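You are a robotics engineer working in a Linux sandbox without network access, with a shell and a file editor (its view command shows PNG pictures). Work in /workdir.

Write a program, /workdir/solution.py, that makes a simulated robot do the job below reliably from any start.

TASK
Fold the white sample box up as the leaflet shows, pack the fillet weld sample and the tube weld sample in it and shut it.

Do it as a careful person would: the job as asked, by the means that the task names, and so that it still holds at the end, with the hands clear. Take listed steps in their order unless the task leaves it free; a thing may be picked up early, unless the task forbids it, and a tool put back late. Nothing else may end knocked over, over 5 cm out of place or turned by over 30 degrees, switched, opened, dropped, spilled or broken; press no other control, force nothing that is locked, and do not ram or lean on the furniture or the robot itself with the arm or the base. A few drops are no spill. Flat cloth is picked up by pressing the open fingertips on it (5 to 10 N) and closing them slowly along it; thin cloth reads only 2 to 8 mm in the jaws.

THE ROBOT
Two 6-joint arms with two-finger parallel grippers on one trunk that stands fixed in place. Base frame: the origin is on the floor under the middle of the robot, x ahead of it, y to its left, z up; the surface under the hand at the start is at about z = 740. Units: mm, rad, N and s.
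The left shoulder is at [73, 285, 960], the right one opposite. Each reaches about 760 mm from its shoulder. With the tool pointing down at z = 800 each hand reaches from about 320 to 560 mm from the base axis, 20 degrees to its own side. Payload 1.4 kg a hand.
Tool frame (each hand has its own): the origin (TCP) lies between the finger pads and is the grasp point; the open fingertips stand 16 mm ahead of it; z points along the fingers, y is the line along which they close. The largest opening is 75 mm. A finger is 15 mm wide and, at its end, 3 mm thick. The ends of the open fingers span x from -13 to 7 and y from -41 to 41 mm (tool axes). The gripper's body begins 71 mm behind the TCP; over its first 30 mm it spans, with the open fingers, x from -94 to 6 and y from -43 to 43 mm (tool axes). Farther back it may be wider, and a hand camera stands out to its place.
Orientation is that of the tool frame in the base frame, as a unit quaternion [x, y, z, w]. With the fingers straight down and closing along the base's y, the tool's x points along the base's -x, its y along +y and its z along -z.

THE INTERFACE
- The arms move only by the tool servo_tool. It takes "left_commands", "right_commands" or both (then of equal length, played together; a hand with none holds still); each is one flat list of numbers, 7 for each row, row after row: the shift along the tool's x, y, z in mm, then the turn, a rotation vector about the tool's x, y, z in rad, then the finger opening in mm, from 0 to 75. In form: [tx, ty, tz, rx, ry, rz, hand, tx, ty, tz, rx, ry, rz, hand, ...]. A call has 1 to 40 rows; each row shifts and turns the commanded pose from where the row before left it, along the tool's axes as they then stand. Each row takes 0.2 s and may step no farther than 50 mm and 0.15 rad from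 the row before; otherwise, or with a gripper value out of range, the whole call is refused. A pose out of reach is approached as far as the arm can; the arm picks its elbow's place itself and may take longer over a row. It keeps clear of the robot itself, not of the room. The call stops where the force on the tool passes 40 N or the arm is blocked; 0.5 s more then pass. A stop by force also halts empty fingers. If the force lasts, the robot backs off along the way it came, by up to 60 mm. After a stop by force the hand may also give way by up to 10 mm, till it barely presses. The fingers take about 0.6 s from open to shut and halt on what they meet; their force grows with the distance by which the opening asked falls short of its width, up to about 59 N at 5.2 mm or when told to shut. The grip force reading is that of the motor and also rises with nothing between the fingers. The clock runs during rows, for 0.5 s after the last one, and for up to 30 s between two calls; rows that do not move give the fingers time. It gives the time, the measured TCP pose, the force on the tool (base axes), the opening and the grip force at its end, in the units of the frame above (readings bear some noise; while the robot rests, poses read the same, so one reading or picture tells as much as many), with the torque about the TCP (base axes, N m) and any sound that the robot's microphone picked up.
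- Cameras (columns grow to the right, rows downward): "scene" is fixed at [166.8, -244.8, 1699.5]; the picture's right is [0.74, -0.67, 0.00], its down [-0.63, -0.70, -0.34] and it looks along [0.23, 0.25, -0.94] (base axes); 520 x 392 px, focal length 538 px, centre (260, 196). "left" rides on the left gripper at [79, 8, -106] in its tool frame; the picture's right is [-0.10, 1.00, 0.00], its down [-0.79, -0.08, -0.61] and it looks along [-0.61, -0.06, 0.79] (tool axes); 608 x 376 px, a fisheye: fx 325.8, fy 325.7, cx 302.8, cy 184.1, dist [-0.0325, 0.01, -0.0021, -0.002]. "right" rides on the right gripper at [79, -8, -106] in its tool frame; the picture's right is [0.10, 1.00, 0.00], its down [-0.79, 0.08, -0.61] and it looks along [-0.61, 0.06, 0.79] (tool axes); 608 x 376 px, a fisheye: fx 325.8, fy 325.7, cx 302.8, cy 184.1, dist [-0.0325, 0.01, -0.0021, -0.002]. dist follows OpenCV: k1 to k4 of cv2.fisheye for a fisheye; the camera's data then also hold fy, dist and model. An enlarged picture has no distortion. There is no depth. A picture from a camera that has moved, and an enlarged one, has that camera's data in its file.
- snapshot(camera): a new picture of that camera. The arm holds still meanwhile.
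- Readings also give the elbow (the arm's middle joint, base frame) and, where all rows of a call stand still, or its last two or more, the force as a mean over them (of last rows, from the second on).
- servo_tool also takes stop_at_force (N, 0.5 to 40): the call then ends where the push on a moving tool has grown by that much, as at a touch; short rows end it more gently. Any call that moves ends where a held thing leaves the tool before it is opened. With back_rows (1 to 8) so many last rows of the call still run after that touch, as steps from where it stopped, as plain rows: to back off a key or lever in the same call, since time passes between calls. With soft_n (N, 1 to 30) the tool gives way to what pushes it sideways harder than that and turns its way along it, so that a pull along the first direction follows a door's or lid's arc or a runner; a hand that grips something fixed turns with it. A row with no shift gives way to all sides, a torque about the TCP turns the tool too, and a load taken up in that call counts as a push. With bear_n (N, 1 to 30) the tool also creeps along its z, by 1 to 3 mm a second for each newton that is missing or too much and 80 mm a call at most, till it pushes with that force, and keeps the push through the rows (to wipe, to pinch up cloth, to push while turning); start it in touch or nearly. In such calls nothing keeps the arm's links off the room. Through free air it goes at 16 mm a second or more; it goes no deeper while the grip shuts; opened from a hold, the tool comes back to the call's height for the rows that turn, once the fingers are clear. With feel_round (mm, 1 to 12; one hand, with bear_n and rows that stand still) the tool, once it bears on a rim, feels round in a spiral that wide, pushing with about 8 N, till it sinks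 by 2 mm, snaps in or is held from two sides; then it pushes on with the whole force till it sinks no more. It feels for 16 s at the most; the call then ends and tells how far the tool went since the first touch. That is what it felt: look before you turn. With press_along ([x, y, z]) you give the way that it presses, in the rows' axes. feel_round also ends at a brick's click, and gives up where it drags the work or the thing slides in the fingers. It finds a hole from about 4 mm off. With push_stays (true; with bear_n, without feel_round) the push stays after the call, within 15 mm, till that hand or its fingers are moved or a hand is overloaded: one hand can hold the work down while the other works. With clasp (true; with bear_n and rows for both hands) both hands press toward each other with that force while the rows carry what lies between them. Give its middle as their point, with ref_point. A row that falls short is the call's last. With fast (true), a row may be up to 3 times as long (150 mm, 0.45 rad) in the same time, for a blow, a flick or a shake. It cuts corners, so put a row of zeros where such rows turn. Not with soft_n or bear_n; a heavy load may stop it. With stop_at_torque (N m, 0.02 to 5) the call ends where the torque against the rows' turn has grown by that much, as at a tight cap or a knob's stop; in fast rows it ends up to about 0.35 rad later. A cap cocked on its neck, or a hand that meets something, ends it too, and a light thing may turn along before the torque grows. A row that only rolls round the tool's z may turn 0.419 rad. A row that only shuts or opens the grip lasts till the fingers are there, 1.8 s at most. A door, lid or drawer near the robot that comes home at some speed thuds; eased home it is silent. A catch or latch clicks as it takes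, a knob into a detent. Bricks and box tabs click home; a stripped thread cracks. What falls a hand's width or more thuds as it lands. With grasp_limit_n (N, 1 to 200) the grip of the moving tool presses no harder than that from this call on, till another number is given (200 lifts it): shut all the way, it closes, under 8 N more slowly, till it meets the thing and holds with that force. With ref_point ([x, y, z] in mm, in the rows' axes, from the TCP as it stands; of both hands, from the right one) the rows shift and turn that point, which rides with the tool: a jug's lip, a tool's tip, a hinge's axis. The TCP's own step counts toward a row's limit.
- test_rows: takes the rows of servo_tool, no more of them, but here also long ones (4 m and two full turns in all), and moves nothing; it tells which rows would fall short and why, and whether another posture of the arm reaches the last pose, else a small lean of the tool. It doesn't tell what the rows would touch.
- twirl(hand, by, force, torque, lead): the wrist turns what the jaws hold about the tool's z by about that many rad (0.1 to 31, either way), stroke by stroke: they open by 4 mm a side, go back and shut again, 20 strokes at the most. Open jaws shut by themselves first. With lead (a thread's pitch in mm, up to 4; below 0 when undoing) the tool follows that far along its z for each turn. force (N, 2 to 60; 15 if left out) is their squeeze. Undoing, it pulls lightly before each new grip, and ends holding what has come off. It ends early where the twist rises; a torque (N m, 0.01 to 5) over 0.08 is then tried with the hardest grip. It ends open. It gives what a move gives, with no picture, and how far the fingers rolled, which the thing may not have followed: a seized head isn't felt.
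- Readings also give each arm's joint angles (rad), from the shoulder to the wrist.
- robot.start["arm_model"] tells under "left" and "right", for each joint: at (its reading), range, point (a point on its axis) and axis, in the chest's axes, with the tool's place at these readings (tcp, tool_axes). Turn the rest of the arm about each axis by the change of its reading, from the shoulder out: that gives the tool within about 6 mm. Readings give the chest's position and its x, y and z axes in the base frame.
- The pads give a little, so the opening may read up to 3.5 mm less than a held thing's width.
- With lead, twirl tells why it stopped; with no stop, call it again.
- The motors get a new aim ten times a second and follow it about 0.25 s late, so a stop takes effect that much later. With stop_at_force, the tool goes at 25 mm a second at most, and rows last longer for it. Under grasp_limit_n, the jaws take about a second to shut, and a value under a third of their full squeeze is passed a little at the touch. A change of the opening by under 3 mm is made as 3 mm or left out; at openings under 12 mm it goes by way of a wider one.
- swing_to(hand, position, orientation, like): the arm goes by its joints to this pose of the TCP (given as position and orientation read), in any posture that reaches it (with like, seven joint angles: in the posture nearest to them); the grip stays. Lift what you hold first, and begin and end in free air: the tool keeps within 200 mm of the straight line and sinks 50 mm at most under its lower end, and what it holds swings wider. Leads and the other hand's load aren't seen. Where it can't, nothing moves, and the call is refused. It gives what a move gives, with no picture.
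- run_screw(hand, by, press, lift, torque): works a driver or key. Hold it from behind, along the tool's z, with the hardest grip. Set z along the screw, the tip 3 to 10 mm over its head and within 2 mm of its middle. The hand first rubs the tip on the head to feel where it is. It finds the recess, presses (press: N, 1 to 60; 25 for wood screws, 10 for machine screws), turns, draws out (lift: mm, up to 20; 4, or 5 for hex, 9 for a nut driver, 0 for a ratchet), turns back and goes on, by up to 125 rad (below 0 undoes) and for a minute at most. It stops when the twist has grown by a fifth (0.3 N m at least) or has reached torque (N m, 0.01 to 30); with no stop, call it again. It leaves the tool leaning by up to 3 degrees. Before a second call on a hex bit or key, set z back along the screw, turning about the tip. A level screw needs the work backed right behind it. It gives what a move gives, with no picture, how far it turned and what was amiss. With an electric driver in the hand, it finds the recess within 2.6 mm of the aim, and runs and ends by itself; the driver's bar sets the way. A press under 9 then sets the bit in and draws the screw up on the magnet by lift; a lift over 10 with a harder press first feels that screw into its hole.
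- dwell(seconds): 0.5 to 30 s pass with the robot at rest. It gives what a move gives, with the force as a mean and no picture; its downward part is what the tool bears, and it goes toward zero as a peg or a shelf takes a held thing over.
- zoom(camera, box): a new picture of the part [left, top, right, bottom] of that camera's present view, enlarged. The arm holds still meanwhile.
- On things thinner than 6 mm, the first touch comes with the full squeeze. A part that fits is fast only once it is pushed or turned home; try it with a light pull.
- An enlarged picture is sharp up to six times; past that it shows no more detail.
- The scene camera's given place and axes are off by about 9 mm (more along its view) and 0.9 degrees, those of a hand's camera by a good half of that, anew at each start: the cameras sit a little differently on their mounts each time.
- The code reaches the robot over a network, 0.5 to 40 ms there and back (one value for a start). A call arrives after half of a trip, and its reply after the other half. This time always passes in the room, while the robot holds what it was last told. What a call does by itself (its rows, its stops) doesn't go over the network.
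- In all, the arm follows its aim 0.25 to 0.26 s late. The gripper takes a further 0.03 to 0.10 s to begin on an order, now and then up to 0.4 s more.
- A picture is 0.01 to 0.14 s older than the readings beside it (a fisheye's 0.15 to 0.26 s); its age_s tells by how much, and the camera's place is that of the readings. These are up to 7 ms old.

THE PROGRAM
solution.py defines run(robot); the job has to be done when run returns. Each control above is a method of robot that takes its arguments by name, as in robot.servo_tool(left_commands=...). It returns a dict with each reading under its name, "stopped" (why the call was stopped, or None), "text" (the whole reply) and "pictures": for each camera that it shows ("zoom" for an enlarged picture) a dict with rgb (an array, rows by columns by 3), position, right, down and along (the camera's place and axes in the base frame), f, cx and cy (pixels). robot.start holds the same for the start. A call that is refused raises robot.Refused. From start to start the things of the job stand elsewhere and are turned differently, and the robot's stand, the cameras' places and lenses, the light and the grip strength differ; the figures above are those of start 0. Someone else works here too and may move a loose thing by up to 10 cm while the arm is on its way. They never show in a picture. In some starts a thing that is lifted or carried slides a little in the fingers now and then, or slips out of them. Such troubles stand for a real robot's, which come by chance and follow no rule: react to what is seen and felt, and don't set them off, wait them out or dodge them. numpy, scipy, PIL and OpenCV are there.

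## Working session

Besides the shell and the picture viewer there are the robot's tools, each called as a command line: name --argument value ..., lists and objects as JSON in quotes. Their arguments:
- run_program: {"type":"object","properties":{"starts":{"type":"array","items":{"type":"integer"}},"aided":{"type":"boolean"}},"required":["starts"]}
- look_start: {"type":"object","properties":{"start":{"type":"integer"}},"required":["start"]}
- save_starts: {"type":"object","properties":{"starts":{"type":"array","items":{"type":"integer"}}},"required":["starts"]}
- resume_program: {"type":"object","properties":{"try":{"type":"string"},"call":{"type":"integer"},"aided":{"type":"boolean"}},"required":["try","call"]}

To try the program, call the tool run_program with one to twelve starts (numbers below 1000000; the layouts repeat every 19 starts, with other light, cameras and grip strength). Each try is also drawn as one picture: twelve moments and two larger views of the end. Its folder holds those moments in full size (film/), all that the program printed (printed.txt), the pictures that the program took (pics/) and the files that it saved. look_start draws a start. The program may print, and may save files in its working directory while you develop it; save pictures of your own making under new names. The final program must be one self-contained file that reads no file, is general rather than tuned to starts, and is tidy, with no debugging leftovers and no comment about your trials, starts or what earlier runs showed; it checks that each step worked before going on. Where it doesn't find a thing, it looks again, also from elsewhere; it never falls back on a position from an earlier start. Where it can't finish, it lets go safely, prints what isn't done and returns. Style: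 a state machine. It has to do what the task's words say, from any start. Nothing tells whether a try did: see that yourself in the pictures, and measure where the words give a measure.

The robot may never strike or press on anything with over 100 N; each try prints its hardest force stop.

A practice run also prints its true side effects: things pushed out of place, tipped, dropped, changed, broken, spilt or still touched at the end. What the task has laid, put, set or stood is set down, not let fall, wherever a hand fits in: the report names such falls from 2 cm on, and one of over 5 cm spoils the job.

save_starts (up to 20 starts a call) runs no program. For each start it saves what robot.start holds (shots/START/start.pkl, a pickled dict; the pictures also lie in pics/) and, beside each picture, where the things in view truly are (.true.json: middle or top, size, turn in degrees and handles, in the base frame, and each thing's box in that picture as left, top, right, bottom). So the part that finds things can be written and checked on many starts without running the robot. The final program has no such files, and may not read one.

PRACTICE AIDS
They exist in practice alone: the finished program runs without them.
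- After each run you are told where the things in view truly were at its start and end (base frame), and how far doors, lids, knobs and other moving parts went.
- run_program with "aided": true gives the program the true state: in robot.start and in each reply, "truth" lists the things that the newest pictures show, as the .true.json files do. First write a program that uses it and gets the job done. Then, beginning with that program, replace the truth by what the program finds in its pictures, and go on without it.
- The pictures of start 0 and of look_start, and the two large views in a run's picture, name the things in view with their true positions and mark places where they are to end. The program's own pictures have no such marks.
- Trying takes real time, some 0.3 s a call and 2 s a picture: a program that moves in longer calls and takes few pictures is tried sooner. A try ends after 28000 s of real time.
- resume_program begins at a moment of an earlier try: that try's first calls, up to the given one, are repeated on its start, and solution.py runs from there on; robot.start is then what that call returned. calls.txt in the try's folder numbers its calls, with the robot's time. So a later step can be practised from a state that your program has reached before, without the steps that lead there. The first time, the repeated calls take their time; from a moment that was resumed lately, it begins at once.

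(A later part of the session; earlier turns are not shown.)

```bash
cd /workdir && sed -n 330,640p src/g_crew.py
```

```text
            total = cost + tightness(poses.room)
            if len(T) and total.min() < best[0]:
                best = (total.min(), Hold(hand, T[total.argmin()], -DRAG_FORCE * UP, 0.0))
        hold = best[1]
        if hold is None:
            if np.linalg.norm(shift) < 50:
                raise Trouble('no hand can slide the box')
            return self.drag(place - shift / 2)
        if not self.take_hold(hold):
            return
        hand, start = hold.hand, world.tool(hold.hand)[:3, 3]
        way = world.reading_for(hand, pose(p=shift) @ world.tool(hand))
        pull = DRAG_FORCE * (TABLE_GRIP * unit(shift) - UP)
        self.rig.move(hand, Way(hold.anchor, 0.0, pull), Way(way, 0.0, pull, 12), rest=2)
        lack = np.clip(self.rig.miss(hand) @ unit(shift), 0, 30)
        self.rig.move(hand, Way(way, 0.0, pull + 0.12 * lack * unit(shift)), rest=3)
        hold.anchor = self.rig.at[hand].copy()
        world.belief.x[:2] += (world.tool(hand)[:3, 3] - start)[:2]
        world.nudged(8.0, 5.0)
        self.let_go()
        self.inspect(hand)

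    def release(self):
        if self.hold:
            self.withdraw(OTHER[self.hold.hand])
            self.let_go()

    def nearer_hand(self):
        return min(HANDS, key=lambda hand: np.linalg.norm(self.world.box[:3, 3] - STANDBY[hand][:3, 3]))

    def standing(self, hand):
        return Poses(self.world, hand, self.world.tool(hand, self.rig.goal[hand])[None], self.rig.opening[hand],
                     self.rig.push[hand])

    def route(self, hand, goal, opening, escape=False):
        """The roomiest of a few ways through free air to a true pose: how much room it lacks, and its rows.

        An escape pays no heed to the card round the hand."""
        start, other = self.world.tool(hand, self.rig.goal[hand]), self.standing(OTHER[hand])
        card, foot, tight, asked = self.card()[:0 if escape else None], foot_error(hand, self.world.belief.x), [], 0
        for via in itertools.islice(detours(hand, start, goal), 3 * escape, None):
            stops, stretch = joints_for(hand, inv(foot) @ np.array([start] + via + [goal]))
            if stretch[1:].min() < 0:
                continue
            path = foot @ joint_path(hand, stops)
            poses = Poses(self.world, hand, path,
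                          np.maximum(opening, self.rig.opening[hand] * (np.arange(len(path)) < 5)), NO_PUSH)
            room = np.minimum.reduce([poses.room, poses.gap_to(card), poses.gap_to(self.world.clutter), poses.gap_from(other) + 6,
                                      poses.true[:, :, 2].min(1) - TABLE])
            lack = (np.minimum(min(room[0], room[-1]) - 1, 18) - room).max()
            rows = [Way(T, opening) for T in arm_at(hand, poses.q)[0]]
            leaving = np.logical_and.accumulate(room <= 0)
            if np.any(room <= leaving * max(room[0] - 3, -15)) or not in_reach(hand, rows):
                continue
            if lack > 0 or leaving[0]:
                tight.append((max(lack, 0) - room[leaving].sum(), rows))
            elif (asked := asked + 1) < 10 and self.rig.could_play({hand: rows}):
                return 0.0, rows
        tight.sort(key=lambda entry: entry[0])
        return next((entry for entry in tight[:6] if self.rig.could_play({hand: entry[1]})), (np.inf, None))

    def travel(self, hand, goal, opening):
        lack, rows = self.route(hand, goal, opening)
        if lack > 0 and not self.hold and goal is not STANDBY[hand]:
            self.withdraw(OTHER[hand])
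            lack, rows = self.route(hand, goal, opening)
        if rows is None and goal is STANDBY[hand]:
            rows = self.route(hand, goal, opening, escape=True)[1]
        if rows is None:
            raise NoWay(f'no free way for the {hand} hand')
        self.follow(hand, rows)

    def follow(self, hand, rows):
        stop = self.rig.play({hand: rows}, rest=2)
        if stop:
            raise Trouble(f'the {hand} hand was stopped on its way: {stop}')

    def withdraw(self, hand):
        if np.linalg.norm(self.world.tool(hand)[:3, 3] - STANDBY[hand][:3, 3]) > 25:
            self.travel(hand, STANDBY[hand], self.rig.opening[hand])

    def vantage(self, hand, target, creases, eyes):
        """The pose that shows a point and these creases best, from another place than any of these; None if there is none."""
        world = self.world
        T = np.array([pose(R, target - VIEW_DISTANCE * R[:, 2]) for R in HOLD_TURNS])
        poses = Poses(world, hand, T, self.rig.opening[hand], NO_PUSH)
        cost = HOLD_COSTS / 2 + np.abs(poses.q - self.rig.joints[hand]).max(1) + tightness(poses.room)
        poses, cost = poses.pick(np.argsort(cost)[:200]), np.sort(cost)[:200]
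        cost += tightness(np.minimum.reduce([poses.gap_to(self.card()), poses.gap_to(world.clutter),
                                             poses.gap_from(self.standing(OTHER[hand]))]))
        lenses, tried, best = poses.T[:, :3, :3] @ LENS + poses.T[:, :3, 3], [], (np.inf, None)
        for k in np.argsort(cost)[:np.isfinite(cost).sum()]:
            if len(tried) < 24 and all(np.linalg.norm(lenses[k] - eye) > gap for group, gap in ((eyes, 80), (tried, 45))
                                       for eye in group):
                tried.append(lenses[k])
                best = min(best, (cost[k] - 4 * world.clarity(hand, poses.T[k], creases), poses.T[k]), key=lambda entry: entry[0])
        return best[1]

    def looks(self, hand, target=None, here=True):
        """Looks from where a hand is, then from one side after another, at a point or else at what is unclear of the box.

        Yields whether the box showed."""
        world, eyes = self.world, []
        if here:
            eyes.append(apply(world.tool(hand), LENS))
            yield world.look(hand)
        for _ in range(3):
            creases, frames = world.unclear, panel_poses(world.angles)
            middle = np.mean([apply(frames[name], PANEL_POINTS[name]).mean(0) for name in creases or ['base']], 0)
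            T = self.vantage(hand, apply(world.box, middle) if target is None else target, creases, eyes)
            if T is None:
                return
            eyes.append(apply(T, LENS))
            rows = self.route(hand, T, self.rig.opening[hand])[1]
            if rows:
                self.follow(hand, rows)
                yield world.look(hand)

    def inspect(self, hand):
        """Looks at the box till its place and its creases are clear, with the other hand too if need be."""
        world, shown = self.world, False
        for here in (True, False):
            if not here:
                self.release()
                self.withdraw(hand)
                hand = OTHER[hand]
            for fits in self.looks(hand, here=here):
                shown |= fits
                if shown and not world.unclear:
                    return
        if not shown:
            world.found = False
            raise Trouble('the box is not where it was')
        for crease in world.unclear:
            world.expect(crease, world.angles[crease], 2.4)

    def approach(self, hand, T, opening):
        """Brings a hand to a pose in the box frame; False if the box turns out not to be as it was thought to be."""
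        world, hold = self.world, self.hold
        before = world.belief.x[:17].copy()
        self.travel(hand, world.box @ T, opening)
        there = self.rig.goal[hand]
        self.inspect(hand)
        moved, bent = remoteness(world.belief.x[BOX], before[BOX]), np.abs(world.belief.x[ANGLES] - before[ANGLES]).max()
        if moved > 25 or bent > 12 or self.hold is not hold:
            return False
        if self.rig.goal[hand] is not there:
            self.travel(hand, world.box @ T, opening)
        return True

    def take_hold(self, hold):
        """False if the box has moved meanwhile."""
        hand, world, rig = hold.hand, self.world, self.rig
        self.withdraw(OTHER[hand])
        if not self.approach(hand, hold.over(), hold.opening):
            return False
        if hold.opening:
            self.perform(hand, [Way(hold.T, hold.opening, pace=12), Way(hold.T, 0.0, pace=6)], rest=3)
        else:
            self.perform(hand, [Way(hold.over(8), 0.0, pace=20), Way(hold.T, 0.0, -3 * UP, 4)])
        hold.anchor, self.hold = rig.at[hand].copy(), hold
        rig.move(hand, Way(hold.anchor, 0.0, world.box[:3, :3] @ hold.push))
        world.nudged(2.0, 0.8)
        return True

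    def let_go(self):
        if self.hold:
            hold, self.hold = self.hold, None
            self.rig.move(hold.hand, Way(hold.anchor, 0.0), Way(hold.anchor, hold.opening, pace=6), *self.readings(
                hold.hand, [Way(hold.over(8), pace=4), Way(hold.over(), pace=20)]))
            self.world.nudged(2.0, 0.8)

    def back_off(self):
        """After a mishap: lifts the free hand clear of the box, then the one that holds it."""
        world, rig, hold = self.world, self.rig, self.hold
        self.hold = None
        if hold and in_reach(hold.hand, [Way(rig.at[hold.hand])]):
            rig.play({hold.hand: [Way(rig.at[hold.hand], 0.0, -10 * UP)] * 3})
        for hand in sorted(HANDS, key=lambda h: bool(hold) and h == hold.hand):
            T, opening = world.tool(hand), max(rig.width[hand], 24.0 * (rig.width[hand] > 1.5))
            rise = min(TABLE + 120 - T[2, 3], 90.0)
            for along in (0.4, 1.0, 0.0) if rise > 0 else ():
                rows = rig.track(hand, [Way(rig.at[hand], opening, pace=8),
                                        Way(world.reading_for(hand, hovering(T, rise, along)), pace=10)])
                if in_reach(hand, rows) and rig.could_play({hand: rows}) and not rig.play({hand: rows}, grasp_limit_n=200):
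                    break
            rows = self.route(hand, STANDBY[hand], opening)[1] if hold and hand != hold.hand else None
            if rows:
                rig.play({hand: rows})
        world.nudged(10.0, 4.0)
        for crease in self.worked:
            world.bent(crease, 20.0)
        self.worked = []

    def retire(self):
        """Lets go of the box and takes both hands away from it."""
        for attempt in range(4):
                if attempt:
                    self.back_off()
                self.release()
                for hand in HANDS:
                    self.withdraw(hand)
                return

    def arrange(self, job):
        """Chooses a stroke, and has the box placed and held for it; None if the box has moved meanwhile."""
        cost, stroke, hold = self.choose(job)
        for _ in range(4):
            place = self.better_place(job, cost) if cost > EASY else None
            if place is None:
                break
            self.shunt(place) if self.standing_walls() else self.drag(place)
            cost, stroke, hold = self.choose(job)
        if stroke is None:
            raise NoRoom(f'no room to work on the {job.worked[0]}')
        kept = self.hold and hold.hand == self.hold.hand and np.array_equal(hold.T, self.hold.T)
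        if kept and np.linalg.norm(self.lack(hold.hand, hold)[:2]) < 14:
            return stroke
        self.release()
        return stroke if self.take_hold(hold) else None

    def prepare(self, job):
        """Brings a hand to the first stop of a stroke that the robot itself finds clear."""
        self.worked = []
        for _ in range(5):
            with contextlib.suppress(NoWay):
                stroke = self.arrange(job)
                if not stroke or not self.approach(stroke.hand, stroke.ways[0].T, stroke.ways[0].opening):
                    continue
                rows = self.rig.track(stroke.hand, self.readings(stroke.hand, stroke.ways))
                if in_reach(stroke.hand, rows, 3.0) and self.rig.could_play(self.with_hold(stroke.hand, rows)):
                    self.worker, self.worked = stroke.hand, job.worked
                    self.made[job.worked[0]].append((stroke.style, self.world.belief.x[BOX].copy()))
                    self.world.nudged(4.0, 1.5)
                    return stroke
                job.refused.append((stroke.style, self.hold.T))
            job.margin += 7
        raise Trouble(f'the arms have no room at the {job.worked[0]}')

    def with_hold(self, hand, rows):
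        """A hand's rows together with those in which the holding hand leans against its push."""
        if not self.hold or self.hold.hand == hand:
            return {hand: rows}
        push = self.world.box[:3, :3] @ self.hold.push
        return {hand: rows, self.hold.hand: [Way(self.hold.anchor, 0.0, push - 0.7 * row.push * [1, 1, 0]) for row in rows]}

    def perform(self, hand, ways, **options):
        """Plays stops given in the box frame."""
        stop = ways and self.rig.play(self.with_hold(hand, self.rig.track(hand, self.readings(hand, ways))), **options)
        if stop and stop != 'out of reach':
            raise Trouble(f'the {hand} hand was stopped at its work: {stop}')

    def together(self, ways):
        """Brings both hands to their stops at the same time."""
        stop = self.rig.play({hand: self.rig.track(hand, self.readings(hand, [way])) for hand, way in ways.items()})
        if stop:
            raise Trouble(f'the hands were stopped at their work: {stop}')

    def lack(self, hand, way):
        """How far the fingertips are from a stop, in the box frame."""
        return apply(way.T, TIP) - apply(inv(self.world.box) @ self.world.tool(hand), TIP)

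    def creep(self, hand, way, within=2.5):
        """Slides the fingertips over the table to a stop by force alone: a command far ahead of them would dig them in."""
        ahead = unit(way.push * [1, 1, 0])
        for extra in np.arange(0, 3, 0.6):
            short = max(0.0, self.lack(hand, way) @ ahead - 1.5)
            self.perform(hand, [way.changed(-short * ahead, extra * (ahead + 0.3 * UP))])
            if self.lack(hand, way) @ ahead < within:
                break

    def climb(self, hand, ways):
        """Takes a flap's edge along these stops, pushing harder along its arc where it lags; False if it slips off."""
        extra = 0.0
        for last, way in zip(ways, ways[1:]):
            ahead = heading(last, way)
            for _ in range(3):
                self.perform(hand, [way.changed(push=extra * ahead)])
                lack = self.lack(hand, way)
                if np.linalg.norm(cross(lack, ahead)) > 20:
                    return False
                extra = np.clip(extra + 0.25 * lack @ ahead, -2, 5)
                if lack @ ahead < 6:
                    break
        return True

    def press(self, hand, ways, ahead):
        """Dwells at stops of growing force till the fingertips are as far ahead as they should be."""
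        for way in ways:
            self.perform(hand, [way], rest=3)
            if self.lack(hand, way) @ ahead < 1:
                break

    def guide(self, hand, ways, within=6.0, most=5.0):
        """Plays stops one by one, pushing harder toward each till the fingertips are there; returns what the last one lacks."""
        extra = lack = np.zeros(3)
        for way in ways:
            for _ in range(3):
                self.perform(hand, [way.changed(push=extra)])
                lack = self.lack(hand, way)
                extra = np.clip(extra + lack * GUIDE_GAIN, -most, most)
                if np.linalg.norm(lack) < within:
                    break
        return lack
```

```bash
cd /workdir && cat src/dev.py && cat exp19.py && cat t65.py && cat pv.py
```

```text
import pickle, time as _time
_f = open('log.txt', 'w')
np.set_printoptions(precision=1, suppress=True, linewidth=200)
X, Y = np.eye(3)[:2]
EARS = BACK_EARS + FRONT_EARS
def log(*a):
    print(*a, file=_f, flush=True)
def truth(reply):
    return {t['name'].replace('white sample box ', ''): t for t in reply.get('truth', [])}
TN={'side+':'right side','side-':'left side','back ear+':'right back ear','back ear-':'left back ear','front ear+':'right front ear','front ear-':'left front ear','front':'front wall','top':'wall top','inner':'inner wall','back':'back wall','lid':'lid','wing+':'right lid wing','wing-':'left lid wing','flap':'lid flap'}
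SHORT={'side+':'S+','side-':'S-','back ear+':'be+','back ear-':'be-','front ear+':'fe+','front ear-':'fe-','front':'F','top':'T','inner':'I','back':'B','lid':'L','wing+':'w+','wing-':'w-','flap':'fl'}
def true_angles(reply):
    th = truth(reply)
    return {k: th[v]['now'] for k, v in TN.items() if v in th}
_last = {}
def angles(reply, full=False):
    b = truth(reply).get('white sample box', {}); A = true_angles(reply)
    if b: A['box'] = (*b['centre'], b['yaw'], b['tilt'])
    out = ' '.join('%s=%s' % (SHORT.get(k, k), '%.0f' % v if k != 'box' else ','.join('%d' % u for u in v)) for k, v in A.items()
                   if (v != _last.get(k) if k == 'box' else abs(v - (0 if full else _last.get(k, 0))) > 0.9))
    for k, v in A.items():
        if k == 'box' or abs(v - _last.get(k, 0)) > 0.9: _last[k] = v
    return out
def state_of(w):
    d = {k: v for k, v in w.__dict__.items() if k not in ('rig', 'views', 'belief', 'table', 'loose', 'packed')}
    d.update(belief=dict(w.belief.__dict__), table=dict(w.table.__dict__), loose=[(KINDS.index(s.kind), s.T, s.score) for s in w.loose], packed=[(KINDS.index(s.kind), s.T) for s in w.packed])
    return copy.deepcopy(d)
def set_state(w, d):
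    d = copy.deepcopy(d); w.belief.__dict__.update(d.pop('belief')); w.table.__dict__.update(d.pop('table', {}))
    for k in ('loose', 'packed'): d[k] = [Sample(KINDS[i], *T) for i, *T in d[k]]
    d.pop('fixed', 0); w.__dict__.update(d)
def errors(w, reply):
    b = truth(reply).get('white sample box')
    e = {k: w.angles[k] - v for k, v in true_angles(reply).items()}
    return ('err %s' % (w.belief.x[:3] * [1, 1, 57.3] - [*b['centre'][:2], b['yaw']]).round().astype(int) if b else 'box %s' % (w.belief.x[:3] * [1, 1, 57.3]).round()) + ''.join(
        ' %s%+.0f' % (SHORT[k], v) for k, v in e.items() if abs(v) > 2.5 and w.doubt(k) < 2.5) + ''.join(' %s?' % SHORT[k] for k in w.unclear)
_look = World.look
def _l(w, name):
    rig = w.rig; before = state_of(w); before.pop('table'); snap = rig.snap; got = []
    rig.snap = lambda n: got.append(snap(n)) or got[0]
    t = _time.process_time()
    try: ok = _look(w, name)
    finally: del rig.snap
    pickle.dump(dict(cam=name, pic=got[0], at=dict(rig.at), width=dict(rig.width), truth=truth(rig.reply), state=before), open('d%03d_%s.pkl' % (rig.robot.n, name), 'wb'))
    log('  look', rig.robot.n, name[0], ('%.2f/%d' % (w.belief.share, w.belief.seen.sum()) if ok else 'FAIL'), errors(w, rig.reply), '%.0fs' % (_time.process_time() - t) * (_time.process_time() - t > 3))
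    return ok
World.look = _l
_spot = World.spot
def _sp(w, name, survey=False):
    found = _spot(w, name, survey); th = {n: t for n, t in truth(w.rig.reply).items() if 'weld sample' in n}; out = ''
    for s in found:
        n = min(th, key=lambda n: np.linalg.norm(th[n]['centre'][:2] - s.T[:2, 3]), default=None)
        out += ' %s/%s %s %.0f' % (s.kind.name[:3], n[:3], (s.T[:2, 3] - th[n]['centre'][:2]).round().astype(int), (math.degrees(math.atan2(s.T[1, 0], s.T[0, 0])) - th[n]['yaw'] + 90) % 180 - 90) if n else ' %s %s' % (s.kind.name[:3], s.T[:2, 3].round())
    if found: log('  look   spot', out, '| loose', len(w.loose))
    return found
World.spot = _sp
def felt(self, hand):
    """The force that the fingertips put on the world, from how far the joints are held off their command."""
    q = joints_for(hand, self.at[hand])[0]
    off = wrap(joints_for(hand, self.cmd[hand])[0] - q) - self.lead[hand]
    doubt = (LAG_HIGH - LAG_LOW) / 2
    return np.linalg.lstsq(tip_jacobian(hand, q) / (STIFFNESS * doubt)[:, None], off / doubt, rcond=None)[0]


def zoom(self, camera, box):
    self.reply = self.robot.zoom(camera=camera, box=[int(v) for v in box])
    return self.reply['pictures']['zoom']
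Rig.felt, Rig.zoom = felt, zoom
def zoom_at(w, P, half=45):
    c = w.rig.scene_data
    d = np.asarray(P) - c['position']; u = c['cx'] + c['f'] * (d @ c['right']) / (d @ c['along']); v = c['cy'] + c['f'] * (d @ c['down']) / (d @ c['along'])
    half = half * c['f'] / np.linalg.norm(d)
    u = np.clip(u, half, 520 - half); v = np.clip(v, half * .75, 392 - half * .75)
    return w.rig.zoom('scene', [u - half, v - half * .75, u + half, v + half * .75])
def shot(w, P=(0, 0, 30), half=170):
    zoom_at(w, apply(w.box, P), half)
def sync(w):
    for k, v in true_angles(w.rig.reply).items(): w.expect(k, v, 1.0)
class Rec:
    def __init__(self, robot, n=0):
        self.r, self.n, self.start, self.Refused, self.t = robot, n, robot.start, robot.Refused, 0
    def __getattr__(self, name):
        f = getattr(self.r, name)
        def call(**k):
            out = f(**k); self.n += 1; self.t = out.get('time_s', self.t)
            odd = [l for l in out['text'].split('\n') if not l.startswith(('time_s', 'left_', 'right_', 'chest', 'left joints allow', 'right joints allow', 'truth', 'picture', 'stops so far', 'head pan')) and l.strip()]
            if name not in ('snapshot', 'zoom', 'test_rows') and (out.get('stopped') or odd): log('   !! call', self.n, name, out.get('stopped'), '::', ' | '.join(odd)[:300])
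            if name == 'test_rows' and 'would fall short' in out['text']: log('   ?? call', self.n, ' | '.join(l for l in out['text'].split('\n') if 'short' in l)[:260])
            return out
        return call
def key_of(state):
    return (state[0].__name__,) + tuple(getattr(t, 'name', None) or t.crease for t in state[1:])
def ckpt(task, name=None):
    c, w, rig = task.crew, task.world, task.rig
    d = dict(n=rig.robot.n, rig={k: v for k, v in rig.__dict__.items() if k not in ('robot', 'reply')}, hold=c.hold and vars(c.hold), crew=(c.worker, c.worked), made=c.made, w=state_of(w),
             views={n: (dict(vars(v.cam)), v.read) for n, v in w.views.items()}, task={k: v for k, v in vars(task).items() if k not in ('crew', 'world', 'rig', 'tries', 'put_off', 'in_the_way')}, tries={key_of(k): v for k, v in task.tries.items()})
    pickle.dump(d, open('ck_%s.pkl' % (name or rig.robot.n), 'wb'))
def restore(robot, path):
    """path: 'run_start/call', e.g. '070_start3/120'"""
    import glob
    run, name = path.split('/')
    d = pickle.load(open(glob.glob('/workdir/runs/%s*/ck_%s.pkl' % (run, name))[0], 'rb'))
    rig = Rig.__new__(Rig); rig.__dict__.update(d['rig']); rig.robot = Rec(robot, d['n']); rig.reply = robot.start
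    w = World(rig); set_state(w, d['w']); c = Crew(w); c.worker, c.worked = d['crew']; c.made.update({k: v for k, v in d.get('made', {}).items() if isinstance(k, str)}); task = Task(c); vars(task).update(d['task'])
    for n, (cam, read) in d['views'].items():
        k = Camera.__new__(Camera); vars(k).update(cam); w.views[n] = View(n, k, read)
    things = {getattr(t, 'name', None) or t.crease: t for t in EARS + SIDES + WINGS + [FRONT, TUCK]}
    for k, v in d['tries'].items():
        if hasattr(task, k[0]): task.tries[(getattr(task, k[0]),) + tuple(things[n] for n in k[1:])] = v
    if d['hold']: c.hold = Hold(None, None, -23.0 * UP, 0.0); c.hold.__dict__.update(d['hold'])
    return task, c, w, rig
def begin(robot):
    rig = Rig(Rec(robot)); rig.scene_data = {k: v for k, v in robot.start['pictures']['scene'].items() if k != 'rgb'}; w = World(rig); c = Crew(w)
    return Task(c), c, w, rig
def tip(w, h, tag='', finger=0):
    rig = w.rig; R = w.box[:3, :3]
    log(tag, h[0], 'tip', apply(inv(w.box) @ w.tool(h), TIP + [0, finger * rig.width[h] / 2, -.5]), 'w %.0f' % rig.width[h], 'miss', (rig.miss(h) @ R).round().astype(int), 'felt', (rig.felt(h) @ R).round().astype(int), '|', angles(rig.reply))
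def tell(c, s):
    T = s.ways[2].T; h = c.hold
    return '%s z%s x%s ' % (s.hand[0], (T[:3, 2] * 10).round().astype(int), (T[:3, 0] * 10).round().astype(int)) + ('hold %s z%s' % (apply(h.T, TIP)[:2].round().astype(int), (h.T[:3, 2] * 10).round().astype(int)) if h else '')
def guard(f):
    def run(robot):
        try: f(robot)
        except Exception:
            import traceback; log(traceback.format_exc()[-700:])
    return run
def wrap_method(cls, name, before=None, after=None):
    f = getattr(cls, name)
    def g(self, *a, **k):
        if before: before(self, *a)
        r = f(self, *a, **k)
        if after: after(self, r, *a)
        return r
    setattr(cls, name, g)
VERBOSE, LOUD = [False], set()
wrap_method(Crew, 'drag', lambda c, p: log(' DRAG', p * [1, 1, 57.3]), lambda c, r, p: log('  ->', angles(c.rig.reply)))
wrap_method(Crew, 'shunt', lambda c, p: log(' SHUNT', p * [1, 1, 57.3]), lambda c, r, p: log('  ->', angles(c.rig.reply)))
wrap_method(Crew, 'perform', None, lambda c, r, h, ways: VERBOSE[0] and tip(c.world, h, '   .'))
wrap_method(Crew, 'together', None, lambda c, r, ways: VERBOSE[0] and [tip(c.world, h, '   &') for h in ways])
_prepare = Crew.prepare
def _pr(self, job):
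    v, VERBOSE[0] = VERBOSE[0], False
    s = _prepare(self, job); log(' job', self.rig.robot.n, tell(self, s), 'margin %d' % job.margin * (job.margin > 0)); VERBOSE[0] = v
    return s
Crew.prepare = _pr
def _step(self, action, *things):
    name = action.__name__
    if name != 'inspect':
        ckpt(self); log('STATE', self.rig.robot.n, 't%d cpu%d' % (self.rig.robot.t, _time.process_time()), *key_of((action, *things)))
    VERBOSE[0] = name in LOUD or 'all' in LOUD
    try: action(*things)
    except Trouble as t:
        log(' TROUBLE', self.rig.robot.n, t); raise
    except Exception:
        import traceback; log(' TROUBLE BUG', self.rig.robot.n, traceback.format_exc()[-900:]); raise
    finally: VERBOSE[0] = False
    if name in ('inspect', 'shut_lid'):
        w = self.world
        log('  =', angles(self.rig.reply) if 'truth' in self.rig.reply else '', '| est', ' '.join('%s=%.0f' % (SHORT[k], v) for k, v in w.angles.items() if abs(v - _est.get(k, 0)) > 2)); _est.update(w.angles)
_est = {}
import functools
_depth = [0]
def _logged(f):
    @functools.wraps(f)
    def g(self, *things):
        if _depth[0]: return f(self, *things)
        _depth[0] += 1
        try: _step(self, functools.wraps(f)(lambda *t: f(self, *t)), *things)
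        finally: _depth[0] -= 1
    return g
for _n in 'survey inspect fold fold_side square spread nudge turn_ear squash_ear roll_front pack raise_lid shut_lid check_lid'.split(): setattr(Task, _n, _logged(getattr(Task, _n)))
Task.step = lambda self, action, *things: action(*things)

def pad(c, h, way):
    return '%s' % (-c.lack(h, way)).round().astype(int)
wrap_method(Crew, 'creep', lambda c, h, way: log('   touch %.1f' % (apply(way.T, TIP)[2] - c.lack(h, way)[2]), 'off', pad(c, h, way)), lambda c, r, h, way: log('   crept', pad(c, h, way)))
_climb = Crew.climb
def _cl(crew, hand, ways):
    a = pad(crew, hand, ways[0]), angles(crew.rig.reply); n = crew.rig.robot.n; ok = _climb(crew, hand, ways)
    log('   under:', *a, '| rise', crew.rig.robot.n - n, pad(crew, hand, ways[-1]), angles(crew.rig.reply), 'SLIP' * (not ok)); return ok
Crew.climb = _cl
def take_round(crew, hand, rise, up, press, back):
    if not crew.climb(hand, rise): return give_up(crew, hand, rise[-1])
    crew.perform(hand, up); n = crew.rig.robot.n
    if press: crew.press(hand, press, heading(*up[-2:]))
    log('   top', pad(crew, hand, up[-1]) if up else '', 'presses %d' % (crew.rig.robot.n - n) * bool(press), angles(crew.rig.reply)); crew.perform(hand, back)
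    return True

def stepwise(c, cam='scene'):
    """play every stop on its own and log it"""
    perform = Crew.perform
    def one(self, h, ways, **k):
        if not VERBOSE[0]: return perform(self, h, ways, **k)
        for way in ways:
            VERBOSE[0] = False; perform(self, h, [way], **k); VERBOSE[0] = True
            log('   .', h[0], apply(inv(self.world.box) @ self.world.tool(h), TIP).round().astype(int), 'off', pad(self, h, way), 'push', way.push.round(), angles(self.rig.reply))
    Crew.perform = one
    prepare = Crew.prepare
    def pr(self, job):
        s = prepare(self, job); self.rig.snap(cam); log('   sees', angles(self.rig.reply, True)); return s
    Crew.prepare = pr


def run(robot):
    LOUD.add('shut_lid')
    task, c, w, rig = begin(robot)
    why = task.run()
    ckpt(task, 'end')
    c.retire()
    log('END t%d cpu%d' % (rig.robot.t, _time.process_time()), why, angles(rig.reply, True))
import glob, re, collections, sys
base = {'survey':1,'fold_side':2,'turn_ear':4,'squash_ear':4,'fold':4,'roll_front':1,'pack':2,'raise_lid':1,'shut_lid':1,'check_lid':1,'nudge':2,'square':0,'spread':0}
for r in sys.argv[1:]:
  for f in sorted(glob.glob('/workdir/runs/%s_start*/log.txt' % r)):
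    t = open(f).read()
    c = collections.Counter(m for m in re.findall(r'(?m)^STATE \d+ \S+ \S+ (\S+)', t))
    print(f.split('/')[3], {k: c[k] - base[k] for k in base if c[k] != base[k]}, 'TR', t.count('TROUBLE'), 'SH', t.count('SHUNT'), 'SLIP', t.count('SLIP'), re.findall(r'END (\S+ \S+ \S+)', t))
    for l in t.split('\n'):
        if 'TROUBLE' in l or '!! call' in l and 'heard' not in l and 'left the tool' not in l: print('     ', l[:170])
from viz import *
import time
class FR: pass
def set_state(w, d):
    d = copy.deepcopy(d); w.belief.__dict__.update(d.pop('belief')); w.table.__dict__.update(d.pop('table', {}))
    for k in ('loose', 'packed'): d[k] = [Sample(KINDS[i], *T) for i, *T in d[k]]
    w.__dict__.update(d)
def load(f):
    d = pickle.load(open(glob.glob(f if f[0]=='/' else '/workdir/runs/'+f)[0], 'rb')); rig = FR(); rig.at, rig.width = d['at'], d['width']; rig.snap = lambda n: d['pic']
    w = World(rig); set_state(w, d['state'])
    return d, w
def overlay(w, v, x, s=1):
    e = Edges(v, w.camera(v, x)[0], x[:17]); h = e.hits(1.5) / e.weight
    im = cv2.resize(np.clip(v.cam.rgb * (190 / np.percentile(v.cam.rgb, 97)), 0, 255).astype(np.uint8), None, fx=s, fy=s)
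    for p, k in zip(e.uv, h): cv2.circle(im, tuple(int(u) for u in (p + .5) * s), 1, (0, 255, 0) if k > 0.5 else (255, 0, 0), -1)
    return im
def show(files, cols=3, s=1, scale=1):
    ims = []
    for f in files:
        d, w = load(f); w.look(d['cam']); ims.append(overlay(w, w.views[d['cam']], w.belief.x, s))
    sheet(ims, cols, scale=scale, labels=[f.split('/')[-1][:5] for f in files])
```

```bash
cd /workdir && sed -n 1,400p src/e_world.py
```

```text
# ---- What is believed of the box, the arms and the cameras.

# The filter's state: the box, its creases, the scene camera's error and, for each arm, its errors.
BOX, ANGLES, SCENE = slice(0, 3), slice(3, 17), slice(17, 23)
ARM = {'left': 23, 'right': 51}
OFFSET, SAG, FOOT, MOUNT, PLAY = 0, 6, 10, 16, 22
ARM_SIGMA = np.array([0.02, 0.02, 0.02, 0.04, 0.03, 0.03] + [0.002, 0.002, 0.015, 0.01] + [4.0] * 3 + [0.012] * 3
                     + [3.5] * 3 + [0.006] * 3 + [0.0035, 0.003, 0.003, 0.009, 0.006, 0.006])
SCENE_SIGMA = np.array([8.0, 8.0, 18.0, 0.012, 0.012, 0.012])
TABLE_MIDDLE = np.array([420.0, 40.0])
TIP_CORNER = np.array([6.0, 38.8, 16.0])
SHOVE = (40.0, 15.0)  # mm, degrees
SOUGHT_TOGETHER = ([[(crease,)] for crease in CREASES[:6]] + [[('front',), ('top', 'inner')], [('back',), ('lid',)]]
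                   + [[(crease,)] for crease in CREASES[-3:]])
SETTLE = (24, 16, 10, 7, 5, 3, 3)
SURE = 0.76  # What fits a sample's shape less well may be something else.


def skew(v):
    return np.array([[0, -v[2], v[1]], [v[2], 0, -v[0]], [-v[1], v[0], 0]])


def joint_slip(hand, q, x, play):
    """How far the joints truly stand from their readings, and the weight's torque on the four that it bends."""
    e = x[ARM[hand]:ARM[hand] + len(ARM_SIGMA)]
    T, points, axes = arm_at(hand, q)
    p = np.moveaxis(points, -2, 0)
    masses = (((p[1] + p[2]) / 2, 1.4, 1), ((p[2] + p[3]) / 2, 1.0, 2), (p[4], 0.6, 3), (p[4] + 66 * T[..., :3, 2], 0.8, 5))
    load = np.stack([sum(-9.81e-3 * m * dot(cross(c - p[j], UP), axes[..., j, :]) for c, m, last in masses if last >= j)
                     for j in range(1, 5)], -1)
    slip = e[OFFSET:SAG] + play * e[PLAY:] + 0 * q
    slip[..., 1:5] += e[SAG:FOOT] * load
    return slip, load


def foot_error(hand, x):
    e = x[ARM[hand] + FOOT:ARM[hand] + MOUNT]
    return pose(p=e[:3]) @ turned_about(ROOT * [1, SIDE[hand], 1], e[3:])


def arm_truth(hand, read, x, play=1.0):
    """The true tool pose for a read one, and how a point riding on the tool moves with the arm's errors."""
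    q = joints_for(hand, read)[0]
    slip, load = joint_slip(hand, q, x, play)
    points, axes = arm_at(hand, q)[1:]

    def jacobian(at):
        J = np.zeros((6, len(ARM_SIGMA)))
        J[:, OFFSET:SAG] = np.vstack([cross(axes, at - points).T, axes.T])
        J[:, SAG:FOOT] = J[:, 1:5] * load
        J[:, FOOT:MOUNT] = np.eye(6)
        J[:3, FOOT + 3:MOUNT] = -skew(at - points[0])
        J[:, PLAY:] = J[:, OFFSET:SAG] * play
        return J

    return foot_error(hand, x) @ arm_at(hand, q + slip)[0], jacobian


class Belief:
    """A mean and a covariance, with how well they explained the last pictures."""

    def __init__(self, x, P):
        self.x, self.P = x.copy(), P.copy()
        self.seen, self.matched = np.zeros(len(NAMES)), np.zeros(len(NAMES))
        self.share, self.score, self.moved = 0.0, 0.0, False

    def loosen(self, index, sigma, value=None):
        """Adds doubt to one entry; with a value, starts it afresh."""
        if value is not None:
            self.x[index] = value
            self.P[index, :] = self.P[:, index] = 0
        self.P[index, index] += sigma ** 2

    def shares(self):
        """The creases whose panels should have shown well, and how much of their edges did."""
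        return [(crease, self.matched[k] / self.seen[k]) for k, crease in enumerate(CREASES, 1) if self.seen[k] > 12]

    def nudge(self, mm, degrees):
        """The box may have moved by about this much."""
        for index, sigma in enumerate((mm, mm, math.radians(degrees))):
            self.loosen(index, sigma)


class World:
    """What is known of the box and of the robot's own errors, kept up from pictures."""

    def __init__(self, rig):
        self.rig = rig
        sigma = np.concatenate([[200.0, 200.0, 1.0], np.full(14, 0.3), SCENE_SIGMA, ARM_SIGMA, ARM_SIGMA])
        self.belief = Belief(np.zeros(len(sigma)), np.diag(sigma ** 2))
        self.belief.x[:2] = TABLE_MIDDLE
        self.mount = {h: pose(aim([-0.6095, -0.0598 * SIDE[h], 0.7906], [-0.787, -0.0767 * SIDE[h], -0.6124]),
                              [79.4, 7.8 * SIDE[h], -106.3]) for h in HANDS}
        for h in HANDS:  # A camera's place is least sure along its view.
            part = slice(ARM[h] + MOUNT, ARM[h] + MOUNT + 3)
            self.belief.P[part, part] += 7.0 ** 2 * np.outer(self.mount[h][:3, 2], self.mount[h][:3, 2])
        self.last_look = {h: rig.at[h].copy() for h in HANDS}
        self.table, self.views, self.tips_seen, self.found = Table(), {}, set(), False
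        self.unproven = collections.Counter()  # How many more pictures have to bear a crease's angle out.
        self.loose, self.packed = [], []  # Samples, in the base frame and in the box frame.
        self.gaping = False  # The samples were seen in a box whose outline looks shut.

    @property
    def box(self):
        return box_pose(self.belief.x)

    @property
    def angles(self):
        return dict(zip(CREASES, self.belief.x[ANGLES]))

    @property
    def unclear(self):
        return [crease for crease in CREASES if self.doubt(crease) > 2.5]

    @property
    def clutter(self):
        return np.vstack([self.table.obstacles] + [thing.points() for thing in self.loose])

    def in_box(self, thing):
        return np.abs(apply(inv(self.box), thing.T[:3, 3])[:2]).max() < 77

    def counted(self, thing):
        """Whether a sample that was seen is one of those that count as packed."""
        return any(old.moved(self.box).distance(thing) < 32 or (old.kind is thing.kind and self.in_box(thing))
                   for old in self.packed)

    def doubt(self, crease):
        return math.sqrt(self.belief.P.diagonal()[3 + CREASES.index(crease)])

    def expect(self, crease, value, sigma):
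        self.belief.loosen(3 + CREASES.index(crease), sigma, value)
        self.unproven[crease] = 3 * (sigma >= 2)

    def bent(self, crease, sigma):
        self.expect(crease, None, sigma)

    def nudged(self, mm, degrees):
        self.belief.nudge(mm, degrees)

    def slide_cost(self, places):
        """The cost of sliding the box to these places; infinite where it would meet a thing or leave the table."""
        home, frames = self.belief.x[BOX], panel_poses(self.angles)
        outline = np.vstack([apply(frames[NAMES[k]], [*p, 0.0]) for k, p in zip(EDGE_PANEL[::4], EDGE_PLACE[::4])])
        way = home + np.linspace(0, 1, 6)[:, None, None] * (places - home)
        turned = (outline[:, 0] + 1j * outline[:, 1]) * np.exp(1j * way[..., 2:])
        points = way[..., None, :2] + np.stack([turned.real, turned.imag], -1)
        gap = np.minimum(self.table.gap(points).min(-1), self.table.gap(points[..., outline[:, 2] < 30, :], self.loose).min(-1))
        gap = np.minimum(gap, np.where(outline[:, 2] > 25, points[..., 0] - PLATFORM[1, 0] + 14, np.inf).min(-1))
        depth = self.table.depth(way)
        free = (gap.min(0) >= np.minimum(gap[0], 14)) & (depth.min(0) >= np.minimum(depth[0], 75))
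        return np.where(free, np.maximum(34 - gap[1:].min(0), 0) ** 2 / 50 + np.maximum(120 - depth[-1], 0) ** 2 / 200, np.inf)

    def kept_play(self, hand, read):
        step = inv(self.last_look[hand]) @ read
        return 0.8 * math.exp(-np.linalg.norm(step[:3, 3]) / 150 - np.linalg.norm(rotvec(step[:3, :3])) / 0.6)

    def tool(self, hand, read=None):
        read = self.rig.at[hand] if read is None else read
        return arm_truth(hand, read, self.belief.x, self.kept_play(hand, read))[0]

    def joints(self, hand, T, play=0.0):
        """The joint readings at which the tool truly stands at T, and the arm's stretch left."""
        true, stretch = joints_for(hand, inv(foot_error(hand, self.belief.x)) @ T)
        q = true - joint_slip(hand, true, self.belief.x, play)[0]
        return true - joint_slip(hand, q, self.belief.x, play)[0], stretch

    def reading_for(self, hand, T):
        """The pose that the readings show when the tool truly stands at T."""
        rough = arm_at(hand, self.joints(hand, T)[0])[0]
        return arm_at(hand, self.joints(hand, T, self.kept_play(hand, rough))[0])[0]

    def camera(self, view, x):
        """The true place of a view's camera, and its twist by the state."""
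        J = np.zeros((6, len(x)))
        if view.read is None:
            J[:, SCENE] = np.eye(6)
            e, T = x[SCENE], view.cam.T
            return pose(rot(e[3:]) @ T[:3, :3], T[:3, 3] + e[:3]), J
        first = ARM[view.name]
        tool, jacobian = arm_truth(view.name, view.read, x)
        C = tool @ self.true_mount(view.name, x)
        J[:, first:first + len(ARM_SIGMA)] = jacobian(C[:3, 3])
        J[:3, first + MOUNT:first + MOUNT + 3] = J[3:, first + MOUNT + 3:first + PLAY] = tool[:3, :3]
        return C, J

    def true_mount(self, hand, x):
        e, M = x[ARM[hand] + MOUNT:ARM[hand] + PLAY], self.mount[hand]
        return pose(rot(e[3:]) @ M[:3, :3], M[:3, 3] + e[:3])

    def view(self, name, picture):
        """Prepares a picture: notes the hand's pose and blanks out what the robot hides."""
        cam, b = Camera(picture), self.belief
        view = View(name, cam, None if name == 'scene' else cam.T @ inv(self.mount[name]))
        if view.read is not None:
            if name not in self.tips_seen and self.rig.width[name] > 70 and self.see_fingertips(name, cam):
                self.tips_seen.add(name)
            kept = self.kept_play(name, view.read)
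            part = slice(ARM[name] + PLAY, ARM[name] + len(ARM_SIGMA))
            b.x[part] *= kept
            b.P[part, :] *= kept
            b.P[:, part] *= kept
            b.P[part, part] += (1 - kept ** 2) * np.diag(ARM_SIGMA[PLAY:] ** 2)
            self.last_look[name] = view.read
        self.blank_out(view)
        self.views[name] = view
        return view

    def blank_out(self, view):
        x = self.belief.x
        back = inv(self.camera(view, x)[0])
        hulls = [apply(back, p) for p in trunk_hulls()]
        for h in HANDS:
            if h == view.name:
                hulls += [apply(inv(self.true_mount(h, x)), p) for p in gripper_hulls(self.rig.width[h])]
            else:
                hulls += [apply(back, p) for p in arm_hulls(h, self.tool(h), self.rig.width[h])]
        view.usable = np.pad(~hull_mask(view.cam, hulls, 4)[3:-3, 3:-3], 3).astype(np.float32)

    def edges(self, view, x):
        """The edges in a view for a state, and how they shift with it."""
        C, twist = self.camera(view, x)
        edges = Edges(view, C, x[:17])
        J = edges.by_camera() @ twist
        J[:, :17] += edges.by_box()
        return edges, J

    def fit(self, views, prior, start=None, reaches=SETTLE, without=()):
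        """The belief after laying the model's edges on those in the views; panels that some creases move may be left out."""
        x = (prior.x if start is None else start).copy()
        root = np.linalg.cholesky(prior.P + 1e-12 * np.eye(len(x)))
        counted = ~MOVED[[CREASES.index(name) for name in without]].any(0)
        for reach in reaches:
            rows = []
            for view in views:
                edges, J = self.edges(view, x)
                shift, strength = edges.nearest(reach)
                rows.append((J @ root, shift, strength * edges.weight * counted[edges.panel]))
            J, shift, weight = (np.concatenate(part) for part in zip(*rows))
            pull, step = np.linalg.solve(root, prior.x - x), np.zeros(len(x))
            for width in (0.6 * reach, 0.4 * reach, 0.25 * reach):
                w = weight / (1 + ((shift - J @ step) / max(width, 1.5)) ** 2) ** 2 / (2.0 + 0.3 * reach * reach)
                information = np.eye(len(x)) + (J.T * w) @ J
                step = np.linalg.solve(information, pull + J.T @ (w * shift))
            x += root @ step
        result = Belief(x, root @ np.linalg.solve(information, root.T))
        result.P = (result.P + result.P.T) / 2
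        for view in views:
            edges = Edges(view, self.camera(view, x)[0], x[:17])
            result.seen += np.bincount(edges.panel, edges.weight, len(NAMES)) * counted
            result.matched += np.bincount(edges.panel, edges.hits(1.5), len(NAMES)) * counted
        result.share = result.matched.sum() / max(result.seen.sum(), 1.0)
        result.score = result.matched.sum() - 0.4 * result.seen.sum() - 0.5 * np.sum(np.linalg.solve(root, x - prior.x) ** 2)
        return result

    def locate(self, view, without):
        """Fits the box where it should be; if that fails, seeks it farther off, as far as it may have gone."""
        prior = self.belief
        best = self.fit([view], prior, without=without)
        spread = math.sqrt(prior.P[0, 0])
        if (best.share < 0.7 and best.seen.sum() > 25) or spread > 15:
            moved = Belief(prior.x, prior.P)
            moved.nudge(*SHOVE)
            faces = [apply(T, np.pad(outline, ((0, 0), (0, 1))))
                     for outline, T in zip(OUTLINES, panel_poses(self.angles).values())]
            turns = prior.x[2] + np.radians(np.arange(-180, 180, 5) if prior.P[2, 2] > 0.3 else np.arange(-32, 33, 4))
            card = np.clip((view.pale - 0.2) / 0.08, -1, 1) * ((view.light > -0.9) | view.wood)
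            for _, *place in best_places(view, self.camera(view, prior.x)[0], card, faces, prior.x[:2], 110 + 2 * spread, turns,
                                         5.0, 25)[:4]:
                for belief, penalty in ((prior, 0), (moved, 10)):
                    other = self.fit([view], belief, np.concatenate([place, prior.x[3:]]), without=without)
                    other.score, other.moved = other.score - penalty, belief is moved
                    best = max(best, other, key=lambda b: b.score)
        return best

    def scan(self, view, x, axes, without):
        """The angles, one for each axis of creases, at which the box best fits a view; None if none stand out."""
        C, state = self.camera(view, x)[0], x[:17].copy()
        tied = [[3 + CREASES.index(name) for name in axis] for axis in axes]
        counted = ~MOVED[[CREASES.index(name) for name in without]].any(0)
        spans = [(-60, 130) if 'ear' in axis[0] else (0, 95 if axis[0] in ('top', 'back', 'lid') else 110) for axis in axes]
        grid = np.array(list(itertools.product(*(np.arange(*span, 2.2 * len(axes)) for span in spans))))
        grid = grid[grid.sum(1) < 150] if self.gaping and axes[0] == ('back',) else grid
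        doubts = np.maximum([self.doubt(axis[0]) for axis in axes], 6)
        scores = -np.minimum((((grid - [x[k[0]] for k in tied]) / doubts) ** 2).sum(1) / 2, 5)
        for n, angles in enumerate(grid):
            for k, angle in zip(tied, angles):
                state[k] = angle
            edges = Edges(view, C, state)
            scores[n] += (edges.hits(1 + 1.5 * len(axes)) - 0.35 * edges.weight) @ counted[edges.panel]
        best = grid[scores.argmax()]
        return best if scores.max() > scores[np.abs(grid - best).max(1) > 14].max() + 3.5 else None

    def look(self, name):
        """Takes a picture and learns from it of the box and its creases; True if it showed the box."""
        view = self.view(name, self.rig.snap(name))
        unknown = [crease for crease in CREASES if self.doubt(crease) > 8]
        seen = self.locate(view, unknown)
        if seen.share < 0.35 and seen.seen.sum() > 25:
            return False
        misfits = {crease for crease, share in seen.shares() if share < 0.3 and self.unproven[crease] > 0}
        prior = Belief(self.belief.x, self.belief.P)
        for group in SOUGHT_TOGETHER:
            axes = [axis for axis in group if axis[0] in unknown or misfits & set(sum(group, ()))]
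            rest = [crease for crease in unknown if crease not in sum(axes, ())]
            if axes and not any(moved_by(crease, axes[0][0]) for crease in rest):
                angles = self.scan(view, seen.x, axes, rest)
                for axis, angle in zip(axes, () if angles is None else angles):
                    for k in (3 + CREASES.index(crease) for crease in axis):
                        prior.loosen(k, 4.0, angle)
                        seen.x[k], unknown = angle, rest
        if seen.moved:
            prior.nudge(*SHOVE)
        seen = self.fit([view], prior, seen.x, SETTLE[2:], unknown)
        fits = seen.share > 0.45 and seen.matched.sum() > (20 if prior.P[0, 0] < 15 ** 2 else 60)
        if fits:
            self.belief, self.found = seen, True
            self.unproven.subtract(crease for crease, share in seen.shares() if share > 0.6)
        return fits

    def clarity(self, hand, T, creases):
        """How well a hand's camera would show the box and these creases from a true pose."""
        view, x = copy.copy(self.views[hand]), self.belief.x
        view.read = self.reading_for(hand, T)
        self.blank_out(view)
        edges = Edges(view, self.camera(view, x)[0], x[:17])
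        shifts = np.abs(edges.by_box()[:, [3 + CREASES.index(crease) for crease in creases]])
        return np.log(1 + edges.weight @ shifts).sum() / max(len(creases), 1) + math.log(1 + min(edges.weight.sum(), 150))

    def spot(self, name, survey=False):
        """The samples in a camera's last picture; the list of loose ones is brought up to date. A survey also maps the table."""
        view = self.views[name]
        C = self.camera(view, self.belief.x)[0]
        card = Edges(view, C, self.belief.x[:17]).card
        steel = steel_evidence(view, card)
        found = spot_samples(view, C, card, steel)
        loose = [new for new in found if not self.counted(new)]
        for old in self.loose:
            uv = view.cam.pixels(apply(inv(C), old.points()))
            gone = sample(view.usable * view.wood, uv).min() > 0.99
            same = [new for new in found if old.distance(new) < 40]
            if not gone and all(survey and new.score < old.score - 0.05 for new in same):
                loose = [new for new in loose if new not in same] + [old]
            for new in same:
                new.score = max(new.score, old.score)
        loose.sort(key=lambda thing: -thing.score)
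        self.loose = [thing for k, thing in enumerate(loose) if thing.score > SURE or k < len(KINDS) - len(self.packed)]
        if survey:
            self.table.carve(view, C, card, [thing for thing in loose if thing.score > SURE])
        return found

    def see_fingertips(self, hand, cam):
        """Finds how the hand's camera sits from where the open fingertips show; True if both did."""
        b = self.belief
        corners = np.array([TIP_CORNER * [1, s, 1] + [0, s * (self.rig.width[hand] - 75) / 2, 0] for s in (1, -1)])

        def shown(x):
            return cam.pixels(apply(inv(self.true_mount(hand, x)), corners))

        found = [fingertip(cam.rgb, uv) for uv in shown(b.x)]
        if any(tip is None for tip in found):
            return False
        x, J = b.x, np.zeros((4, len(b.x)))
        for _ in range(3):
            for k in range(ARM[hand] + MOUNT, ARM[hand] + PLAY):
                J[:, k] = (shown(x + 1e-3 * np.eye(len(x))[k]) - shown(x)).ravel() / 1e-3
            miss = (np.array(found) - shown(x)).ravel() + J @ (x - b.x)
            S = J @ b.P @ J.T + 0.6 ** 2 * np.eye(4)
            gain = b.P @ J.T @ np.linalg.inv(S)
            x = b.x + gain @ miss
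        if miss @ np.linalg.solve(S, miss) > 30:
            return False
        b.x, b.P = x, b.P - gain @ S @ gain.T
        return True


def fingertip(rgb, near, reach=30):
    """The point of the dark finger that rises into the window round near, or None."""
    left, top = int(near[0]) - reach, int(near[1]) - reach
    zoom = 4
    grey = cv2.resize(rgb[top:top + 2 * reach + 20, left:left + 2 * reach, 0].astype(np.float32), None,
                      fx=zoom, fy=zoom, interpolation=cv2.INTER_CUBIC)
    dark, light = np.percentile(grey[-20 * zoom:], 15), np.median(grey[:reach * zoom])
    if light < 1.6 * dark + 15:
        return None
    count, labels, stats, _ = cv2.connectedComponentsWithStats((grey < (dark + light) / 2).astype(np.uint8))
    rising = [k for k in range(1, count) if stats[k, 1] + stats[k, 3] == len(grey) and stats[k, 1] > 2 * zoom]
    if not rising:
        return None
    k = max(rising, key=lambda k: stats[k, 4])
    row = stats[k, 1]
    widths = [np.sum(labels[min(row + d * zoom, len(grey) - 1)] == k) / zoom for d in (2, 12)]
    if not (3 < widths[0] < 12 and 9 < widths[1] < 24):
        return None
    column = np.flatnonzero(labels[row + zoom] == k).mean()
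    return np.array([left + (column + 0.5) / zoom - 0.5, top + row / zoom - 0.5])
```

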